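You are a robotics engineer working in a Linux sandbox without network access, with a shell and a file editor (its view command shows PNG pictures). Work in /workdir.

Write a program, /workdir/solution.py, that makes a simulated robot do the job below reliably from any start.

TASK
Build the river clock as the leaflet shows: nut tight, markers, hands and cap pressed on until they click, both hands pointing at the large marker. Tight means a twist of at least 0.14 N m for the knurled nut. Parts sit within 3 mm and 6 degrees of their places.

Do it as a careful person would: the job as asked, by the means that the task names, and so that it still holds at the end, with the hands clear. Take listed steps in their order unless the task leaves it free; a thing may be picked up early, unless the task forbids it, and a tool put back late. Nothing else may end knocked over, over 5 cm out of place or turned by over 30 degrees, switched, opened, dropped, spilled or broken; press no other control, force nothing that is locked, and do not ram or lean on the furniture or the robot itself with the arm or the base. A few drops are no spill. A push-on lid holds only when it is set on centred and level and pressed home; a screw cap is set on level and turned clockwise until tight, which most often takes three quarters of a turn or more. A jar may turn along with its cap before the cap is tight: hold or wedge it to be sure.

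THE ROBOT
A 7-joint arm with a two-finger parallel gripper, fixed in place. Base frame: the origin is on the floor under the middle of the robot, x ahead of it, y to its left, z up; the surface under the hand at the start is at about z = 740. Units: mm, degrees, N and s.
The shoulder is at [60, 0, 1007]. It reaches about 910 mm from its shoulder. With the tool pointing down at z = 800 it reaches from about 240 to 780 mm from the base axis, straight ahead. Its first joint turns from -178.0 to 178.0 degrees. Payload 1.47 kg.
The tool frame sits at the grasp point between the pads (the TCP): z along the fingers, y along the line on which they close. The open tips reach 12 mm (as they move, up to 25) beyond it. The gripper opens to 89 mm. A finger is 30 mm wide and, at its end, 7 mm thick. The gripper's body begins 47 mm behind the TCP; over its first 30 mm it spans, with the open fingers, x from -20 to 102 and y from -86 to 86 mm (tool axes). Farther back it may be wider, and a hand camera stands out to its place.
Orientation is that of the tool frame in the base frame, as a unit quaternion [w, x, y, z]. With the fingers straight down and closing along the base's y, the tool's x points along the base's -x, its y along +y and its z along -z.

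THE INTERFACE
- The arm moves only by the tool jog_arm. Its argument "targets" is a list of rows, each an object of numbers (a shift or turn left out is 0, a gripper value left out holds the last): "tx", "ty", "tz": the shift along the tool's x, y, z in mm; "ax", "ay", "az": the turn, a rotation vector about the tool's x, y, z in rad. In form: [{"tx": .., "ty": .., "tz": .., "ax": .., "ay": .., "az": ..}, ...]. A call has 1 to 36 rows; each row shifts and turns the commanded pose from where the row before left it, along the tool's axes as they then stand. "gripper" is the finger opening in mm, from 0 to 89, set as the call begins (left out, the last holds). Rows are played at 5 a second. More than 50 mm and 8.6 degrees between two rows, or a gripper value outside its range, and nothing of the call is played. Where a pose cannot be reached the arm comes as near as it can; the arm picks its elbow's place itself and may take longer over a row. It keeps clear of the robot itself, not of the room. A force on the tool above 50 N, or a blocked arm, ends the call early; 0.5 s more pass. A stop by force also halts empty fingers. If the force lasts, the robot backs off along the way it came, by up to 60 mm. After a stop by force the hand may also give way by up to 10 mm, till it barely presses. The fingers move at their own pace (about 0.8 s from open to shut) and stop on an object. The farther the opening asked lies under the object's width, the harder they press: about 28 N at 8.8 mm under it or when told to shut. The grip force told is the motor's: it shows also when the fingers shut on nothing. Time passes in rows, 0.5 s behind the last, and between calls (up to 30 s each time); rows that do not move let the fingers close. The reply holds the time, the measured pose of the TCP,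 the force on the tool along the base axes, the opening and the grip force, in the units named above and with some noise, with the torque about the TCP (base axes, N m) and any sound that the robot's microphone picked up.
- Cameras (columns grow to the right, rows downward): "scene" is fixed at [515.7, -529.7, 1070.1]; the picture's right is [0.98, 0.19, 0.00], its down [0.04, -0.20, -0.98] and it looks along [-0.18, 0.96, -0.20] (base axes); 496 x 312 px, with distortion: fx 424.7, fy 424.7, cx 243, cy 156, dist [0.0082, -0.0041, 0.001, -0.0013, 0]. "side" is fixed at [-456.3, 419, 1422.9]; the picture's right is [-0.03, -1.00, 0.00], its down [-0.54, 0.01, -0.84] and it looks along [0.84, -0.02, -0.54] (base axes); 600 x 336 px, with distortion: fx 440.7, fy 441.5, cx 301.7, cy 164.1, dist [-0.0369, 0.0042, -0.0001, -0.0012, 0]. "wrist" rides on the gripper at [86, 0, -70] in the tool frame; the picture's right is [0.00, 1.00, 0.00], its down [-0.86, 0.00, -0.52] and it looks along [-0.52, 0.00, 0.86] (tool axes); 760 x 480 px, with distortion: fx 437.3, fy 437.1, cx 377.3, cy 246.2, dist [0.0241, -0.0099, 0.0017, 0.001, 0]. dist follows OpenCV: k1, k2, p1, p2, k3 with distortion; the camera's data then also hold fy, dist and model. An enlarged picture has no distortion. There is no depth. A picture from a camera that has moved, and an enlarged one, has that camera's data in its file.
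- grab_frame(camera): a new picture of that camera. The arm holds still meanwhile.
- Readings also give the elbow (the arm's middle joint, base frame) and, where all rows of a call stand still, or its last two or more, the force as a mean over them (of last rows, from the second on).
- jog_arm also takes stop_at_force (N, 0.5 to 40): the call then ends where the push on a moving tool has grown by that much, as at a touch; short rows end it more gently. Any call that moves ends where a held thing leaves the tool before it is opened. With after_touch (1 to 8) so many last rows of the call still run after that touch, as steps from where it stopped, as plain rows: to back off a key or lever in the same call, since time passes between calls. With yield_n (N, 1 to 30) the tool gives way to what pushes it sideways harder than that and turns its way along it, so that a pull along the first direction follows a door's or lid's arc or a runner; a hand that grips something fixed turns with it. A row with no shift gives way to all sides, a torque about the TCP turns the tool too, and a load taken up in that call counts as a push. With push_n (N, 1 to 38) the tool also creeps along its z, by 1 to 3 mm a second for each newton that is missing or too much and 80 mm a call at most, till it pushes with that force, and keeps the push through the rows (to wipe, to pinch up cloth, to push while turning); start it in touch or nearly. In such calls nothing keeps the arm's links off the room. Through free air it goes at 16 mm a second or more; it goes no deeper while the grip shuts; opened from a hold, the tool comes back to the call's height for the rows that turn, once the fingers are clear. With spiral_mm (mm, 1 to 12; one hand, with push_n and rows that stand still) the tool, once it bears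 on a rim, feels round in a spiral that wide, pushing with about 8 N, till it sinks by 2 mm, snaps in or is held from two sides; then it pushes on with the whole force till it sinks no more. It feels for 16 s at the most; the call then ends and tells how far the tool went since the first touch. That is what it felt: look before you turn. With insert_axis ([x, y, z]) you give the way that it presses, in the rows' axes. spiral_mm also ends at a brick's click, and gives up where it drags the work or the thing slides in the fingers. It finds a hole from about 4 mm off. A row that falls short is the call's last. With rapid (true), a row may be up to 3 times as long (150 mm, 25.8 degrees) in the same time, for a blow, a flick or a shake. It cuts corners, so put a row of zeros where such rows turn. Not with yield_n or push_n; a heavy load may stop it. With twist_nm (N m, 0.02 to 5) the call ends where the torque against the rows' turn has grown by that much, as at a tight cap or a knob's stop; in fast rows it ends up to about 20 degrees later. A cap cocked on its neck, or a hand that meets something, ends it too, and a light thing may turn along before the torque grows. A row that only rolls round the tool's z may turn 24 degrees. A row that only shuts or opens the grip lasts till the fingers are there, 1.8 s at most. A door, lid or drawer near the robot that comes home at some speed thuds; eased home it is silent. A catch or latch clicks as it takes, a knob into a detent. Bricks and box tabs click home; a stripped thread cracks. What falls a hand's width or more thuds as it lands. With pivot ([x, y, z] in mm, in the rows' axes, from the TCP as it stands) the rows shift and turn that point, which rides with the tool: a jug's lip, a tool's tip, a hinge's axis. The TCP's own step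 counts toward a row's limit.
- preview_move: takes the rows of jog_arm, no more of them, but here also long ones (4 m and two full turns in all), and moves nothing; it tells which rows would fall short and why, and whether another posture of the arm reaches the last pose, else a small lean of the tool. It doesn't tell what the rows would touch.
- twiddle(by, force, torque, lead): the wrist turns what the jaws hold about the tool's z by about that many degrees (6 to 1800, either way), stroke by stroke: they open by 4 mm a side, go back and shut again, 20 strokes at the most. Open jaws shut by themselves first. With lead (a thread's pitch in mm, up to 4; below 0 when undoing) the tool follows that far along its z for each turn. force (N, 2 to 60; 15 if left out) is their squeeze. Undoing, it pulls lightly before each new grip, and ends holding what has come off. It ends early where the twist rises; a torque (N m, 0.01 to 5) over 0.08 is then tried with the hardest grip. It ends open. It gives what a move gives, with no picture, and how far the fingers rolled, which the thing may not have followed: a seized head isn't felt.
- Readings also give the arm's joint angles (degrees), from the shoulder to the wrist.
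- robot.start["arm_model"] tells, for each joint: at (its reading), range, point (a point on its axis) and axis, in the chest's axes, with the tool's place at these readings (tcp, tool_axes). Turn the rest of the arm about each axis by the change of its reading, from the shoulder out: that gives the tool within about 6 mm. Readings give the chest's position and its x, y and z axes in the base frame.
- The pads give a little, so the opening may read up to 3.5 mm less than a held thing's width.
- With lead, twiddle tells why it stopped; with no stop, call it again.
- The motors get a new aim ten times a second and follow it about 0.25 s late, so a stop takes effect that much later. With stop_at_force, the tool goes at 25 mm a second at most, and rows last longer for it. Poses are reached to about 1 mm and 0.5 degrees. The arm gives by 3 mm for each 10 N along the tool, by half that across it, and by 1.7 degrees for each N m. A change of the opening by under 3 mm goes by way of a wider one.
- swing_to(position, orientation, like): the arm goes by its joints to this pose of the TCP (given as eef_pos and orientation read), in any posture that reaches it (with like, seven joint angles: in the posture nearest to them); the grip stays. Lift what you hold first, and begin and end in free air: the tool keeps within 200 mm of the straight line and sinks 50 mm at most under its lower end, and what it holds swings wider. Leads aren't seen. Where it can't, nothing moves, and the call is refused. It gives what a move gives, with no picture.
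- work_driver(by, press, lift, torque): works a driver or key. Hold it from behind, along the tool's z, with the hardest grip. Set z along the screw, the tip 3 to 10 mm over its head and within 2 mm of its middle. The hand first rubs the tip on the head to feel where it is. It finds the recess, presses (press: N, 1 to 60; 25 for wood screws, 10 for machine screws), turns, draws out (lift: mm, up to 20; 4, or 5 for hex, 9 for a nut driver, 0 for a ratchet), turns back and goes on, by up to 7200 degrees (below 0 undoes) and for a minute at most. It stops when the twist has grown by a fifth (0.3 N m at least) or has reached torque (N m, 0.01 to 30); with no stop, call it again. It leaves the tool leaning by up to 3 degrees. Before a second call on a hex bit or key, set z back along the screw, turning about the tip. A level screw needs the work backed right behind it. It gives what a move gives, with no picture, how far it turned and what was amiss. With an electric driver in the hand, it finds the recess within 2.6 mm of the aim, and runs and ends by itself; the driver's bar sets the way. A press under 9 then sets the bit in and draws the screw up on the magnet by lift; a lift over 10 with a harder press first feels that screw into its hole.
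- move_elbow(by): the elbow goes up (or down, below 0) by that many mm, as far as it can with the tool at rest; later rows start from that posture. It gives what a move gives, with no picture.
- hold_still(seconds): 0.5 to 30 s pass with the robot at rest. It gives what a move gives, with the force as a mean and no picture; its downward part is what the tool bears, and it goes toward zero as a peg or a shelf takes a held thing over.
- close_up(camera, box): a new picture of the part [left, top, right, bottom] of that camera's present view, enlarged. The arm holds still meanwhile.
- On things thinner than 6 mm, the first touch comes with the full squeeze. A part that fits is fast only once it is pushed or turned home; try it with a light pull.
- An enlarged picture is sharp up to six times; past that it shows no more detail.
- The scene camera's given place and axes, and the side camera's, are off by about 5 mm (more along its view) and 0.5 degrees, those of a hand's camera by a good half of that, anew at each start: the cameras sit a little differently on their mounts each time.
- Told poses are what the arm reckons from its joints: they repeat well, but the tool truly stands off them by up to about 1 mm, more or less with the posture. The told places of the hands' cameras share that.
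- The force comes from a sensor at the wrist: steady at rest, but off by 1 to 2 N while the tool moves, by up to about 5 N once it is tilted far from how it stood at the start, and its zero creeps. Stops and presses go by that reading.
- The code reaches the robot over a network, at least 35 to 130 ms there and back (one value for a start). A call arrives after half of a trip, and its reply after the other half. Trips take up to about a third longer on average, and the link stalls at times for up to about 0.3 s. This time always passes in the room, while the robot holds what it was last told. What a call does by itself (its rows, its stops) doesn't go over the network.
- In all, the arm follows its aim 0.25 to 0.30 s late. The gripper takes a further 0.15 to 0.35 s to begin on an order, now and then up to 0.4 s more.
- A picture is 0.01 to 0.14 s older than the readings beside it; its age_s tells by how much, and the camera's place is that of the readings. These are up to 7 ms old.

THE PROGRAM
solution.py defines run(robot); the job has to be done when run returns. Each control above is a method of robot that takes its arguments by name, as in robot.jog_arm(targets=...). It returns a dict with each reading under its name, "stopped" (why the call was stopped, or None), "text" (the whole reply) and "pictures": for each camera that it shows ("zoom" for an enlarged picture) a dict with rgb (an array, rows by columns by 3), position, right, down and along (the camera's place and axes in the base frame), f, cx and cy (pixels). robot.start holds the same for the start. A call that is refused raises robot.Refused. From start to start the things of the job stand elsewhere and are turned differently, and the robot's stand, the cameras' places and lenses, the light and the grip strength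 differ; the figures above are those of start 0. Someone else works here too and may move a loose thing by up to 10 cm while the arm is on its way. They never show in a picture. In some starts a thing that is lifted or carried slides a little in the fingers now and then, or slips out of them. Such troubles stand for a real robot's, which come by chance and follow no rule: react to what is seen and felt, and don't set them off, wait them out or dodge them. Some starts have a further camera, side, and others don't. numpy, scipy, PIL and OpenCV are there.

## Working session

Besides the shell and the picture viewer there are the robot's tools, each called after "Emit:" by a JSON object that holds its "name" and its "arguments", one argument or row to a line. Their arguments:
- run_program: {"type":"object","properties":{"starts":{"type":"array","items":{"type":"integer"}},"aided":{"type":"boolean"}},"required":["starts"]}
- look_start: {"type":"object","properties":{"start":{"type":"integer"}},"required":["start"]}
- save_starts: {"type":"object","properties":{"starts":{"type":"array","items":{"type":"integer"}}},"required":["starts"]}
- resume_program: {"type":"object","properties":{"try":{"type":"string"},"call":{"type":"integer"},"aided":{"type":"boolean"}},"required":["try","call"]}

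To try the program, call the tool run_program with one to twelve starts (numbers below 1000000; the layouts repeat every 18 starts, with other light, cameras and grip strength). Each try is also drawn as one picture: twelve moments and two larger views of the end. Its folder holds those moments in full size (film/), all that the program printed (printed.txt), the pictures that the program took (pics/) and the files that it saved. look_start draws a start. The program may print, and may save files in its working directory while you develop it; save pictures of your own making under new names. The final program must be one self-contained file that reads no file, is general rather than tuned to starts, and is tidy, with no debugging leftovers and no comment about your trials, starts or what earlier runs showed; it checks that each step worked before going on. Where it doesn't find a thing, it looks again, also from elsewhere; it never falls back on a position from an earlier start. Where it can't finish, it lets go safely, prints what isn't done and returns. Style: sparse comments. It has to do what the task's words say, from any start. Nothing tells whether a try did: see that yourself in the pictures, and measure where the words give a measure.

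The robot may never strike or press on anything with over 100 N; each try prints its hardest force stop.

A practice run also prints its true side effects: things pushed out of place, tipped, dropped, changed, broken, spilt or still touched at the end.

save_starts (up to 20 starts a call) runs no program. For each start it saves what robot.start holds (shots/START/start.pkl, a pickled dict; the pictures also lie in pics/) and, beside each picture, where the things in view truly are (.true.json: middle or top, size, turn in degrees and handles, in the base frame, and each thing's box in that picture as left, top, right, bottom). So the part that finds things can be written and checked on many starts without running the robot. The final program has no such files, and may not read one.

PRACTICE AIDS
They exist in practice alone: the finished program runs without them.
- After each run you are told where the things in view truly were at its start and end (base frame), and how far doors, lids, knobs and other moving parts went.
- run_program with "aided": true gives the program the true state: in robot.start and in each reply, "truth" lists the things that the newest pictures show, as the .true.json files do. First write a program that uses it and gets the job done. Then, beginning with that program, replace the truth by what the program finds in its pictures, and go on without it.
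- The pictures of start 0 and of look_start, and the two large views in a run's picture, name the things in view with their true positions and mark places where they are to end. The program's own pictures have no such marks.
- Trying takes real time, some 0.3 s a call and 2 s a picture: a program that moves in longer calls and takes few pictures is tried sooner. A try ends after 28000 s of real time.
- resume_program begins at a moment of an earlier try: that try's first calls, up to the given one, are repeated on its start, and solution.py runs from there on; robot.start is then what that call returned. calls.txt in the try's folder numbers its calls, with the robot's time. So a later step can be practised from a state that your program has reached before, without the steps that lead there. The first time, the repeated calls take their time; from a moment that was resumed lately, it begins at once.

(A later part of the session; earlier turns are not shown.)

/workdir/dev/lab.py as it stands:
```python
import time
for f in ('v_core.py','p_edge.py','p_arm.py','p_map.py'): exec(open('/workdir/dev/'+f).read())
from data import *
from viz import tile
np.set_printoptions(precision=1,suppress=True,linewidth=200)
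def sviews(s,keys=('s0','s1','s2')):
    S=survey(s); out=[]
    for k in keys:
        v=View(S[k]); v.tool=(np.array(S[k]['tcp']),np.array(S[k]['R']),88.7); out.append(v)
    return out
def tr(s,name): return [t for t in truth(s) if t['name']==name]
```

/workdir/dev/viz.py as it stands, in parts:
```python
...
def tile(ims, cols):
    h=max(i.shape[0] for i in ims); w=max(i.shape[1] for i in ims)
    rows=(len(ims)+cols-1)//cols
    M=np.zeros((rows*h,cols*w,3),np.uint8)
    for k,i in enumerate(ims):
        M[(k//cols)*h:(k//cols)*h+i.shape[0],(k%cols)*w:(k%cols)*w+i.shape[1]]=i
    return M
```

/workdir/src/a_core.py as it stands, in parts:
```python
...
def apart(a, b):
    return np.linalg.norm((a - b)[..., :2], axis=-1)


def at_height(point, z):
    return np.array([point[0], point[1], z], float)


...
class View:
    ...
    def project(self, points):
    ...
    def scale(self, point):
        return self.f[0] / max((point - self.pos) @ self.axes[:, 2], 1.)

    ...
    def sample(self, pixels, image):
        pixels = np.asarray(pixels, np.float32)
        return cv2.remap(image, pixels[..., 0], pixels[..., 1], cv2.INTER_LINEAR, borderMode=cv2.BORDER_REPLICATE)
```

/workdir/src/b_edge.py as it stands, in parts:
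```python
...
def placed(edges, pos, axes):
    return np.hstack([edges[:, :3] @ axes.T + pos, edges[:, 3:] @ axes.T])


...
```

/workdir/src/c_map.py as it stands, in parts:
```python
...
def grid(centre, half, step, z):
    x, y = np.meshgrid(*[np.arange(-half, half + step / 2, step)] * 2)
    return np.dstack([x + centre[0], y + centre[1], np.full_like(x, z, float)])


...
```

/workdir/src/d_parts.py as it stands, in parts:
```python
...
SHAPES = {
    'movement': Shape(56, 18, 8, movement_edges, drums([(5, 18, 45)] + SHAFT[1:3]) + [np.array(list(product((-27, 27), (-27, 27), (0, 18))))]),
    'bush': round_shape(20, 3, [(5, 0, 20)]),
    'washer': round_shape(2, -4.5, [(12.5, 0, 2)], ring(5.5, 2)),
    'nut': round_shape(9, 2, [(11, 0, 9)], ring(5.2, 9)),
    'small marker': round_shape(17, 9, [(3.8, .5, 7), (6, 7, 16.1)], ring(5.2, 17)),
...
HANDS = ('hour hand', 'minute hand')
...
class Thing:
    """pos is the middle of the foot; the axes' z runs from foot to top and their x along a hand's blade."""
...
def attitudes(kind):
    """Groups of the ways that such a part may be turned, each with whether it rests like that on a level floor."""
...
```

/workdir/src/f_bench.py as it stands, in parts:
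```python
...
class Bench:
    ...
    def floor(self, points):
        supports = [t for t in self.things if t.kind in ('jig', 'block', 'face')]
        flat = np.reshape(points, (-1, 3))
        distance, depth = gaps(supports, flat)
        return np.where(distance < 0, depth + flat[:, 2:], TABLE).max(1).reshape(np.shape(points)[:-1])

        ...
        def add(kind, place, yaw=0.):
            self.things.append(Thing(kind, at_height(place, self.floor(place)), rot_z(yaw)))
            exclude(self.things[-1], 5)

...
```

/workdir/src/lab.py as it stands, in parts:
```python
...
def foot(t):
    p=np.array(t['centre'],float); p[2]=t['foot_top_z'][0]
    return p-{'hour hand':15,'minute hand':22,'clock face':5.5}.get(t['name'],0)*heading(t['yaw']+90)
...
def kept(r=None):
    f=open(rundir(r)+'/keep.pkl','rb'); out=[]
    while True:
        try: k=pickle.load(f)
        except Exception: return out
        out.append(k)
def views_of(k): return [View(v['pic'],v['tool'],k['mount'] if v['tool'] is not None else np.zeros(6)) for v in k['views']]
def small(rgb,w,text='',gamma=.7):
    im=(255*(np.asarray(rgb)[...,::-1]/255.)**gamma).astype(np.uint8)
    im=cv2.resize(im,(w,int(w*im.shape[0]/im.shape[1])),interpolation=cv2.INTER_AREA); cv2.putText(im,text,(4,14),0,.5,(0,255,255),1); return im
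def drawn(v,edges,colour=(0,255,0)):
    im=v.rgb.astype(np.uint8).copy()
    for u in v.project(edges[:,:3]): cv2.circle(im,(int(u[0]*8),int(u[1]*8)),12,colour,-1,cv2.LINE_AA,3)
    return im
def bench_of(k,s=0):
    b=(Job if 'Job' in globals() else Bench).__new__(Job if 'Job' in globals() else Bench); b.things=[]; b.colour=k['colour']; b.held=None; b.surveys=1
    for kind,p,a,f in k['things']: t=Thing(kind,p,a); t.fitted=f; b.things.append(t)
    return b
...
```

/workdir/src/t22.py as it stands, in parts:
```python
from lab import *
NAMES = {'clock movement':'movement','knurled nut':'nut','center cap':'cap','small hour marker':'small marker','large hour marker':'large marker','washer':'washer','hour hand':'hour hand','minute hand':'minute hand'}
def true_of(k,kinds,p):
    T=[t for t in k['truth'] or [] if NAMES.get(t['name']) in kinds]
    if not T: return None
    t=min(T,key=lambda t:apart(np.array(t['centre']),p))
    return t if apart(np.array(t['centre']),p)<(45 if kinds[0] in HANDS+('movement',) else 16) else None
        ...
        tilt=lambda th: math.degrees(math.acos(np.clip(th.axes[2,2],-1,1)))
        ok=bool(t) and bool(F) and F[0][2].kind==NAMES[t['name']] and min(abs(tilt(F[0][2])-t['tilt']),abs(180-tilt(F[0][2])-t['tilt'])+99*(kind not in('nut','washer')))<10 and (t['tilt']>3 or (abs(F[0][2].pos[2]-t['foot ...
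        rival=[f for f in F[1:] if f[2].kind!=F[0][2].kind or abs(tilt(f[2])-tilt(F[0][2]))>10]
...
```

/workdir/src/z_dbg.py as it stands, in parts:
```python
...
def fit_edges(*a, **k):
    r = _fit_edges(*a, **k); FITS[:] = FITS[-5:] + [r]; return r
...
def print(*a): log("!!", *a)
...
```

```bash
cd /workdir/src; grep -c ok o1.txt; grep -v '^ok' o1.txt | cut -c1-150; cat > q.py <<'E'
from t22 import *
ims=[]
def field(view):
    g=np.gradient(cv2.GaussianBlur(view.tone,(0,0),1.2),axis=(0,1)); z=((g[1]+1j*g[0])**2).sum(2)
    z=z/(np.abs(z)+.012**2)
    return z
for run,i in (('035_start124',14),('035_start148',14),('035_start5',5),('035_start5',84),('035_start148',133),('035_start148',122)):
    K=kept(run); k=K[i]
    V=views_of(k); b=bench_of(k); g=Thing(k['name'][7:],*k['guess']); p=g.middle; fl=float(b.floor(p))
    for v in V:
        z=field(v); hsv=np.dstack([(np.angle(z)%(2*np.pi))*90/np.pi,0*z.real+255,np.abs(z)*255]).astype(np.uint8)
        ims+=[small(drawn(v,np.array([[*p,0,0,0]])),300,run+' %d'%i),small(cv2.cvtColor(hsv,cv2.COLOR_HSV2RGB),300,'',1)]
cv2.imwrite('/workdir/m1.png',tile(ims,4))
E
python3 q.py
```

```text
40
BAD 9 7 ('washer', 0, 766.0) | None |  0s
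BAD 110 7 ('washer', 0, 766.0) | washer t54 z769.7 s1.32 sh0.32 c0.29 |  0s
BAD 115 7 ('washer', 0, 766.0) | washer t68 z780.3 s1.35 sh0.35 c0.30 |  0s
non 115 38 None | hour ha t0 z739.1 s1.36 sh0.25 c0.34R | hour ha t180 z747.1 s1.29 sh0.21 c0.35R 4s
BAD 115 40 ('hour ha', 0, 740.0) | None |  4s
BAD 116 7 ('washer', 0, 766.0) | washer t63 z769.9 s1.50 sh0.50 c0.26 |  0s
BAD 116 43 ('hour ha', 0, 740.0) | hour ha t0 z743.3 s2.05 sh0.95 c0.60R | hour ha t180 z751.1 s1.89 sh0.81 c0.60R 4s
BAD 119 7 ('washer', 0, 766.0) | washer t69 z771.0 s1.40 sh0.40 c0.35 |  0s
BAD 119 44 ('minute ', 0, 740.0) | minute  t0 z740.1 s1.95 sh0.83 c0.54R | minute  t180 z748.3 s1.57 sh0.55 c0.50R 5s
BAD 119 46 ('minute ', 0, 740.0) | minute  t0 z740.6 s1.94 sh0.82 c0.50R | minute  t180 z748.1 s1.59 sh0.61 c0.45R 5s
BAD 121 9 ('washer', 0, 766.0) | None |  0s
BAD 21 7 ('washer', 0, 766.0) | washer t65 z771.2 s1.32 sh0.32 c0.26 |  0s
```

View /workdir/m1.png

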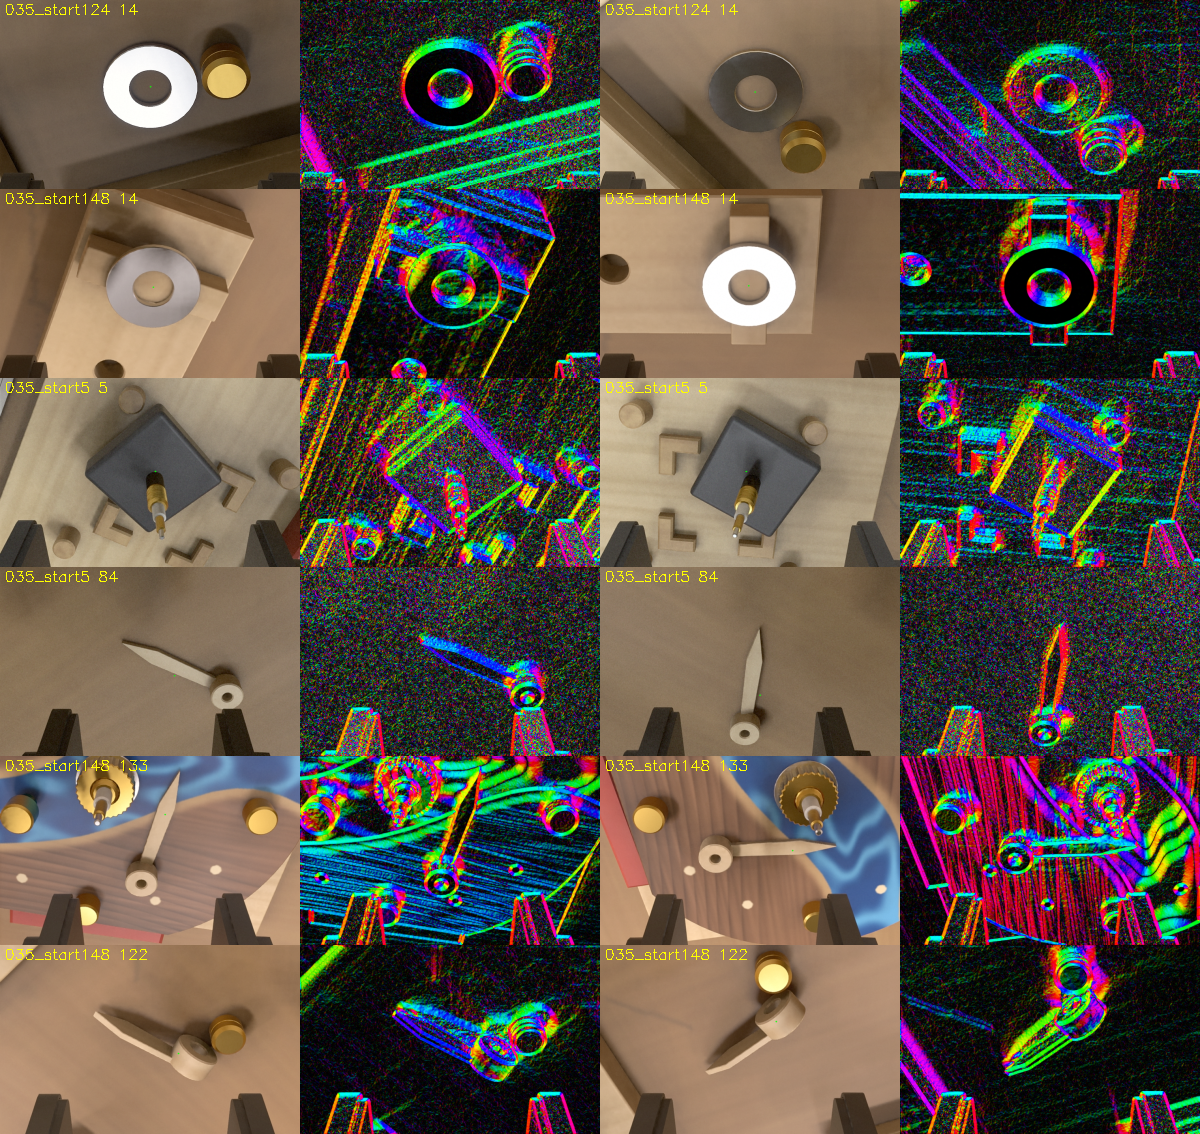

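```bash
cd /workdir/src; cat > t23.py <<'E'
from t22 import *
EPS=float(sys.argv[1]); SIG=float(sys.argv[2])
def grain(view, place):
    """The direction of the edges in the picture, as a doubled angle."""
    down, right = np.gradient(cv2.GaussianBlur(view.tone, (0, 0), 1.2), axis=(0, 1))
    z = ((right + 1j * down) ** 2).sum(2)
    z /= np.abs(z) + EPS ** 2
    return [cv2.GaussianBlur(part.astype(np.float32), (0, 0), SIG * view.scale(place))[::4, ::4].copy() for part in (z.real, z.imag)]
def match_edges(views, fields, guess, reach, rises):
    middle, score = guess.middle, 0
    places = np.vstack([grid(middle, reach, .8, middle[2] + rise) for rise in rises])
    for view, field in zip(views, fields):
        edges = placed(SHAPES[guess.kind].edges((view.pos - guess.pos) @ guess.axes), guess.pos, guess.axes)
        pixels = view.project(edges[:, :3])
        along = (view.project(edges[:, :3] + .2 * edges[:, 3:]) - pixels) @ [1, 1j]
        cells = np.rint((pixels - view.project(middle)) / 4).astype(int)
        half = np.abs(cells).max()
        kernel = np.zeros((2 * half + 1,) * 2, complex)
        np.add.at(kernel, tuple(cells.T[::-1] + half), -np.exp(2j * np.angle(along)) / len(cells) / len(views))
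        response = sum(cv2.filter2D(f, -1, k.astype(np.float32), borderType=cv2.BORDER_CONSTANT) for f, k in zip(field, (kernel.real, kernel.imag)))
        score += view.sample(view.project(places) / 4, response)
    guess.pos = guess.pos + places[np.unravel_index(score.argmax(), score.shape)] - middle
    return float(score.max())
def ident(views, kind, place, floors, reach, rises):
    fields=[grain(v,place) for v in views]; matches=[]
    for group, at_rest in attitudes(kind):
        for floor in floors if at_rest and group[0][2, 2] > .9 else floors[:1]:
            guesses = [Thing(kind, np.zeros(3), axes) for axes in group]
            for guess in guesses:
                guess.pos = at_height(place, floor + guess.depth) - guess.middle
            matches += sorted(((match_edges(views, fields, g, reach, [0] if at_rest else rises), g, at_rest) for g in guesses), key=lambda m: -m[0])[:1 if at_rest else 2]
    fits=[]
    for sc, thing, at_rest in matches:
        spin = 6 * (thing.lies or thing.kind in HANDS + ('movement',))
        for reaches in [(2.5, 1.2, .6, .4)] if at_rest else [(4, 2.5, 1.2), (2.5, 1.2, .6, .4)]:
            spread = [2, 2, .7, 0, 0, spin] if at_rest else [3, 3, 3, 8, 8, 6]
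            thing.pos, thing.axes, share = fit_edges(views, SHAPES[thing.kind].edges, thing.pos, thing.axes, spread, reaches)
        fits.append((share + at_rest * (.06 + .03 * thing.standing), share, thing, sc, 1, at_rest))
    return sorted(fits,key=lambda f:-f[0])
tilt=lambda th: math.degrees(math.acos(np.clip(th.axes[2,2],-1,1)))
def d(f):
    th=f[2]; return 't%.0f z%.1f sh%.2f c%.2f%s'%(tilt(th),th.pos[2],f[1],f[3]/f[4],'R' if f[5] else '')
seen=set()
for run in sys.argv[4:]:
    for i,k in enumerate(kept(run)):
        if not k['name'].startswith('locate'): continue
        kind=k['name'][7:]
        if not any(w in kind for w in sys.argv[3].split(',')): continue
        V=views_of(k); b=bench_of(k); g=Thing(kind,*k['guess']); p=g.middle; t=true_of(k,(kind,),p)
        key=(run,kind,tuple((p[:2]/5).round()))
        if key in seen: continue
        seen.add(key)
        fl=float(b.floor(p)); floors=[fl]+([766] if kind=='washer' and fl==757 else [])
        t0=time.time()
        F=ident(V,kind,p+[1.5,-1,0],floors,12 if kind=='washer' else 24,[0,3,6,9,12])
        ok=bool(t) and min(abs(tilt(F[0][2])-t['tilt']),abs(180-tilt(F[0][2])-t['tilt'])+99*(kind not in('nut','washer')))<6 and (t['tilt']>3 or (abs(F[0][2].pos[2]-t['foot_top_z'][0])<3.5 and apart(F[0][2].pos,foot(t))<3))
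        rival=[f for f in F[1:] if abs(tilt(f[2])-tilt(F[0][2]))>6]
        print('ok ' if ok else 'BAD' if t else 'non',run[2:].replace('_start','/'),i,kind[:4],t and (t['tilt'],t['foot_top_z'][0]),'|',d(F[0]),'|',d(rival[0]) if rival else '','%.0fs'%(time.time()-t0),flush=True)
E
R="033_start15 033_start9 034_start110 034_start115 034_start116 034_start119 034_start121 034_start124 034_start148 034_start21"; S="035_start1 035_start11 035_start124 035_start148 035_start17 035_start5"
(OMP_NUM_THREADS=1 python3 t23.py .02 .8 hand,movement,washer $R > o1.txt 2>&1 &); OMP_NUM_THREADS=1 timeout 575 python3 t23.py .02 .8 hand,movement,washer $S > o2.txt 2>&1; cat o1.txt o2.txt | cut -c1-3 | sort | uniq -c; cat o1.txt o2.txt | grep -v '^ok.*(0, ' | cut -c1-110
```

```text
      4 BAD
     17 non
     89 ok 
non 4/115 38 hour None | t90 z752.2 sh0.50 c0.29 | t180 z746.0 sh0.42 c0.20R 8s
ok  4/148 5 move (15, 740.0) | t15 z745.4 sh0.62 c0.39 | t0 z741.0 sh0.35 c0.25R 4s
ok  4/148 7 move (15, 740.0) | t15 z745.2 sh0.65 c0.49 | t0 z741.0 sh0.33 c0.26R 4s
non 5/124 17 wash None | t73 z802.4 sh0.66 c0.43 | t0 z784.5 sh0.46 c0.10R 1s
BAD 5/124 91 minu (0, 740.0) | t0 z745.4 sh0.78 c0.39R | t180 z748.1 sh0.70 c0.44R 11s
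BAD 5/124 94 minu (0, 740.0) | t0 z744.9 sh0.77 c0.38R | t180 z747.4 sh0.71 c0.40R 10s
BAD 5/124 97 minu (0, 740.0) | t0 z745.0 sh0.79 c0.38R | t180 z747.4 sh0.70 c0.42R 10s
ok  5/148 7 move (11, 752.0) | t11 z755.0 sh0.72 c0.43 | t0 z752.4 sh0.34 c0.28R 4s
non 5/148 18 wash None | t0 z740.0 sh0.46 c0.25R | t32 z742.5 sh0.40 c0.27 1s
non 5/148 20 wash None | t72 z748.3 sh0.54 c0.17 | t0 z740.7 sh0.27 c0.11R 1s
non 5/148 22 wash None | t73 z795.4 sh0.50 c0.28 | t0 z783.5 sh0.35 c0.12R 1s
non 5/148 25 wash None | t72 z747.8 sh0.52 c0.17 | t0 z740.8 sh0.27 c0.11R 1s
non 5/148 35 wash None | t0 z740.0 sh0.00 c0.01R | t40 z760.0 sh0.00 c0.02 1s
non 5/148 37 wash None | t61 z751.6 sh0.39 c0.21 | t0 z740.9 sh0.19 c0.11R 1s
non 5/148 102 hour None | t0 z740.0 sh0.00 c0.07R | t180 z747.9 sh0.00 c0.07R 8s
non 5/148 104 hour None | t31 z736.0 sh0.45 c0.24 | t22 z734.6 sh0.45 c0.22 9s
non 5/148 108 hour None | t180 z747.7 sh0.48 c0.33R | t84 z750.7 sh0.52 c0.28 9s
non 5/148 110 hour None | t0 z736.6 sh0.40 c0.32R | t159 z743.3 sh0.47 c0.31 9s
non 5/148 118 hour None | t180 z747.9 sh0.50 c0.30R | t0 z739.5 sh0.44 c0.30R 9s
ok  5/148 122 hour (90, 736.0) | t90 z747.8 sh0.91 c0.26 | t0 z740.3 sh0.42 c0.27R 9s
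BAD 5/148 133 minu (0, 784.0) | t0 z783.0 sh0.49 c0.27R | t180 z791.0 sh0.36 c0.23R 10s
non 5/148 135 minu None | t94 z750.0 sh0.57 c0.25 | t84 z749.3 sh0.52 c0.25 10s
non 5/148 144 minu None | t87 z747.5 sh0.57 c0.26 | t0 z739.1 sh0.43 c0.31R 10s
ok  5/17 5 move (9, 752.0) | t9 z755.8 sh0.73 c0.31 | t0 z753.7 sh0.35 c0.27R 4s
ok  5/17 75 hour (180, 784.0) | t180 z791.5 sh0.87 c0.36R | t0 z783.4 sh0.67 c0.32R 9s
ok  5/17 77 hour (180, 740.0) | t180 z747.7 sh0.86 c0.35R | t0 z739.6 sh0.70 c0.33R 8s
ok  5/17 84 hour (180, 740.0) | t180 z748.2 sh0.84 c0.36R | t0 z740.1 sh0.65 c0.33R 9s
ok  5/5 5 move (11, 752.0) | t11 z758.1 sh0.66 c0.29 | t0 z758.3 sh0.40 c0.31R 4s
ok  5/5 7 move (11, 752.0) | t11 z758.8 sh0.66 c0.26 | t0 z756.5 sh0.43 c0.27R 4s
non 5/5 79 hour None | t89 z750.2 sh0.68 c0.29 | t0 z739.2 sh0.54 c0.15R 9s
non 5/5 82 hour None | t100 z761.6 sh0.60 c0.25 | t0 z740.7 sh0.50 c0.25R 9s
```

```bash
cd /workdir/src; cat o1.txt o2.txt | grep '^ok' | awk '{for(i=1;i<=NF;i++) if($i ~ /^sh/){print $4,$i; break}}' | sort | awk '{a[$1]=a[$1]" "substr($2,4)} END{for(k in a) print k,a[k]}'
sed -n '/^def brass_mask/,$p' d_parts.py | head -5; grep -n 'def ' d_parts.py | tail -12
```

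```text
hour  .44 .76 .77 .82 .84 .86 .87 .87 .91 .91 .92 .92 .92 .93 .93 .94 .94 .95 .95 .96 .96 .97 .97
move  .55 .57 .59 .60 .60 .61 .62 .63 .64 .65 .65 .66 .66 .66 .67 .67 .67 .67 .68 .68 .68 .69 .70 .70 .71 .72 .72 .73
minu  .81 .81 .83 .84 .84 .87 .88 .89 .89 .91 .92 .92 .93 .93 .93 .94 .94 .94 .94 .94 .94 .95 .96
wash  .78 .79 .84 .85 .85 .87 .88 .90 .90 .92 .95 .95 .96 .97 .98
def brass_mask(view, place):
    logs = np.log(cv2.GaussianBlur(view.rgb, (0, 0), 2)[::4, ::4] + 4)
    yellow = logs @ np.float32([.3, .7, -1])
    mask = ramp(yellow - np.median(yellow), .2, .5)
    reach = 2 * int(2 * view.scale(place)) + 1
155:def rest_of(face):
159:def gaps(things, points):
169:def touches(thing, points, margin=10.):
174:def shell(xs, ys, zs, step):
183:def tool_points(width):
191:def brass_mask(view, place):
200:def silhouette(view, lumps, corner, size):
208:def material_mask(view, kind, place, colour, others=()):
222:def match_outline(views, masks, guess, reach=12, rises=(0,)):
236:def attitudes(kind):
238:    def turns(tilts, step, spins=(0,)):
255:def identify(views, masks, kinds, place, floors, reach, rises):
```

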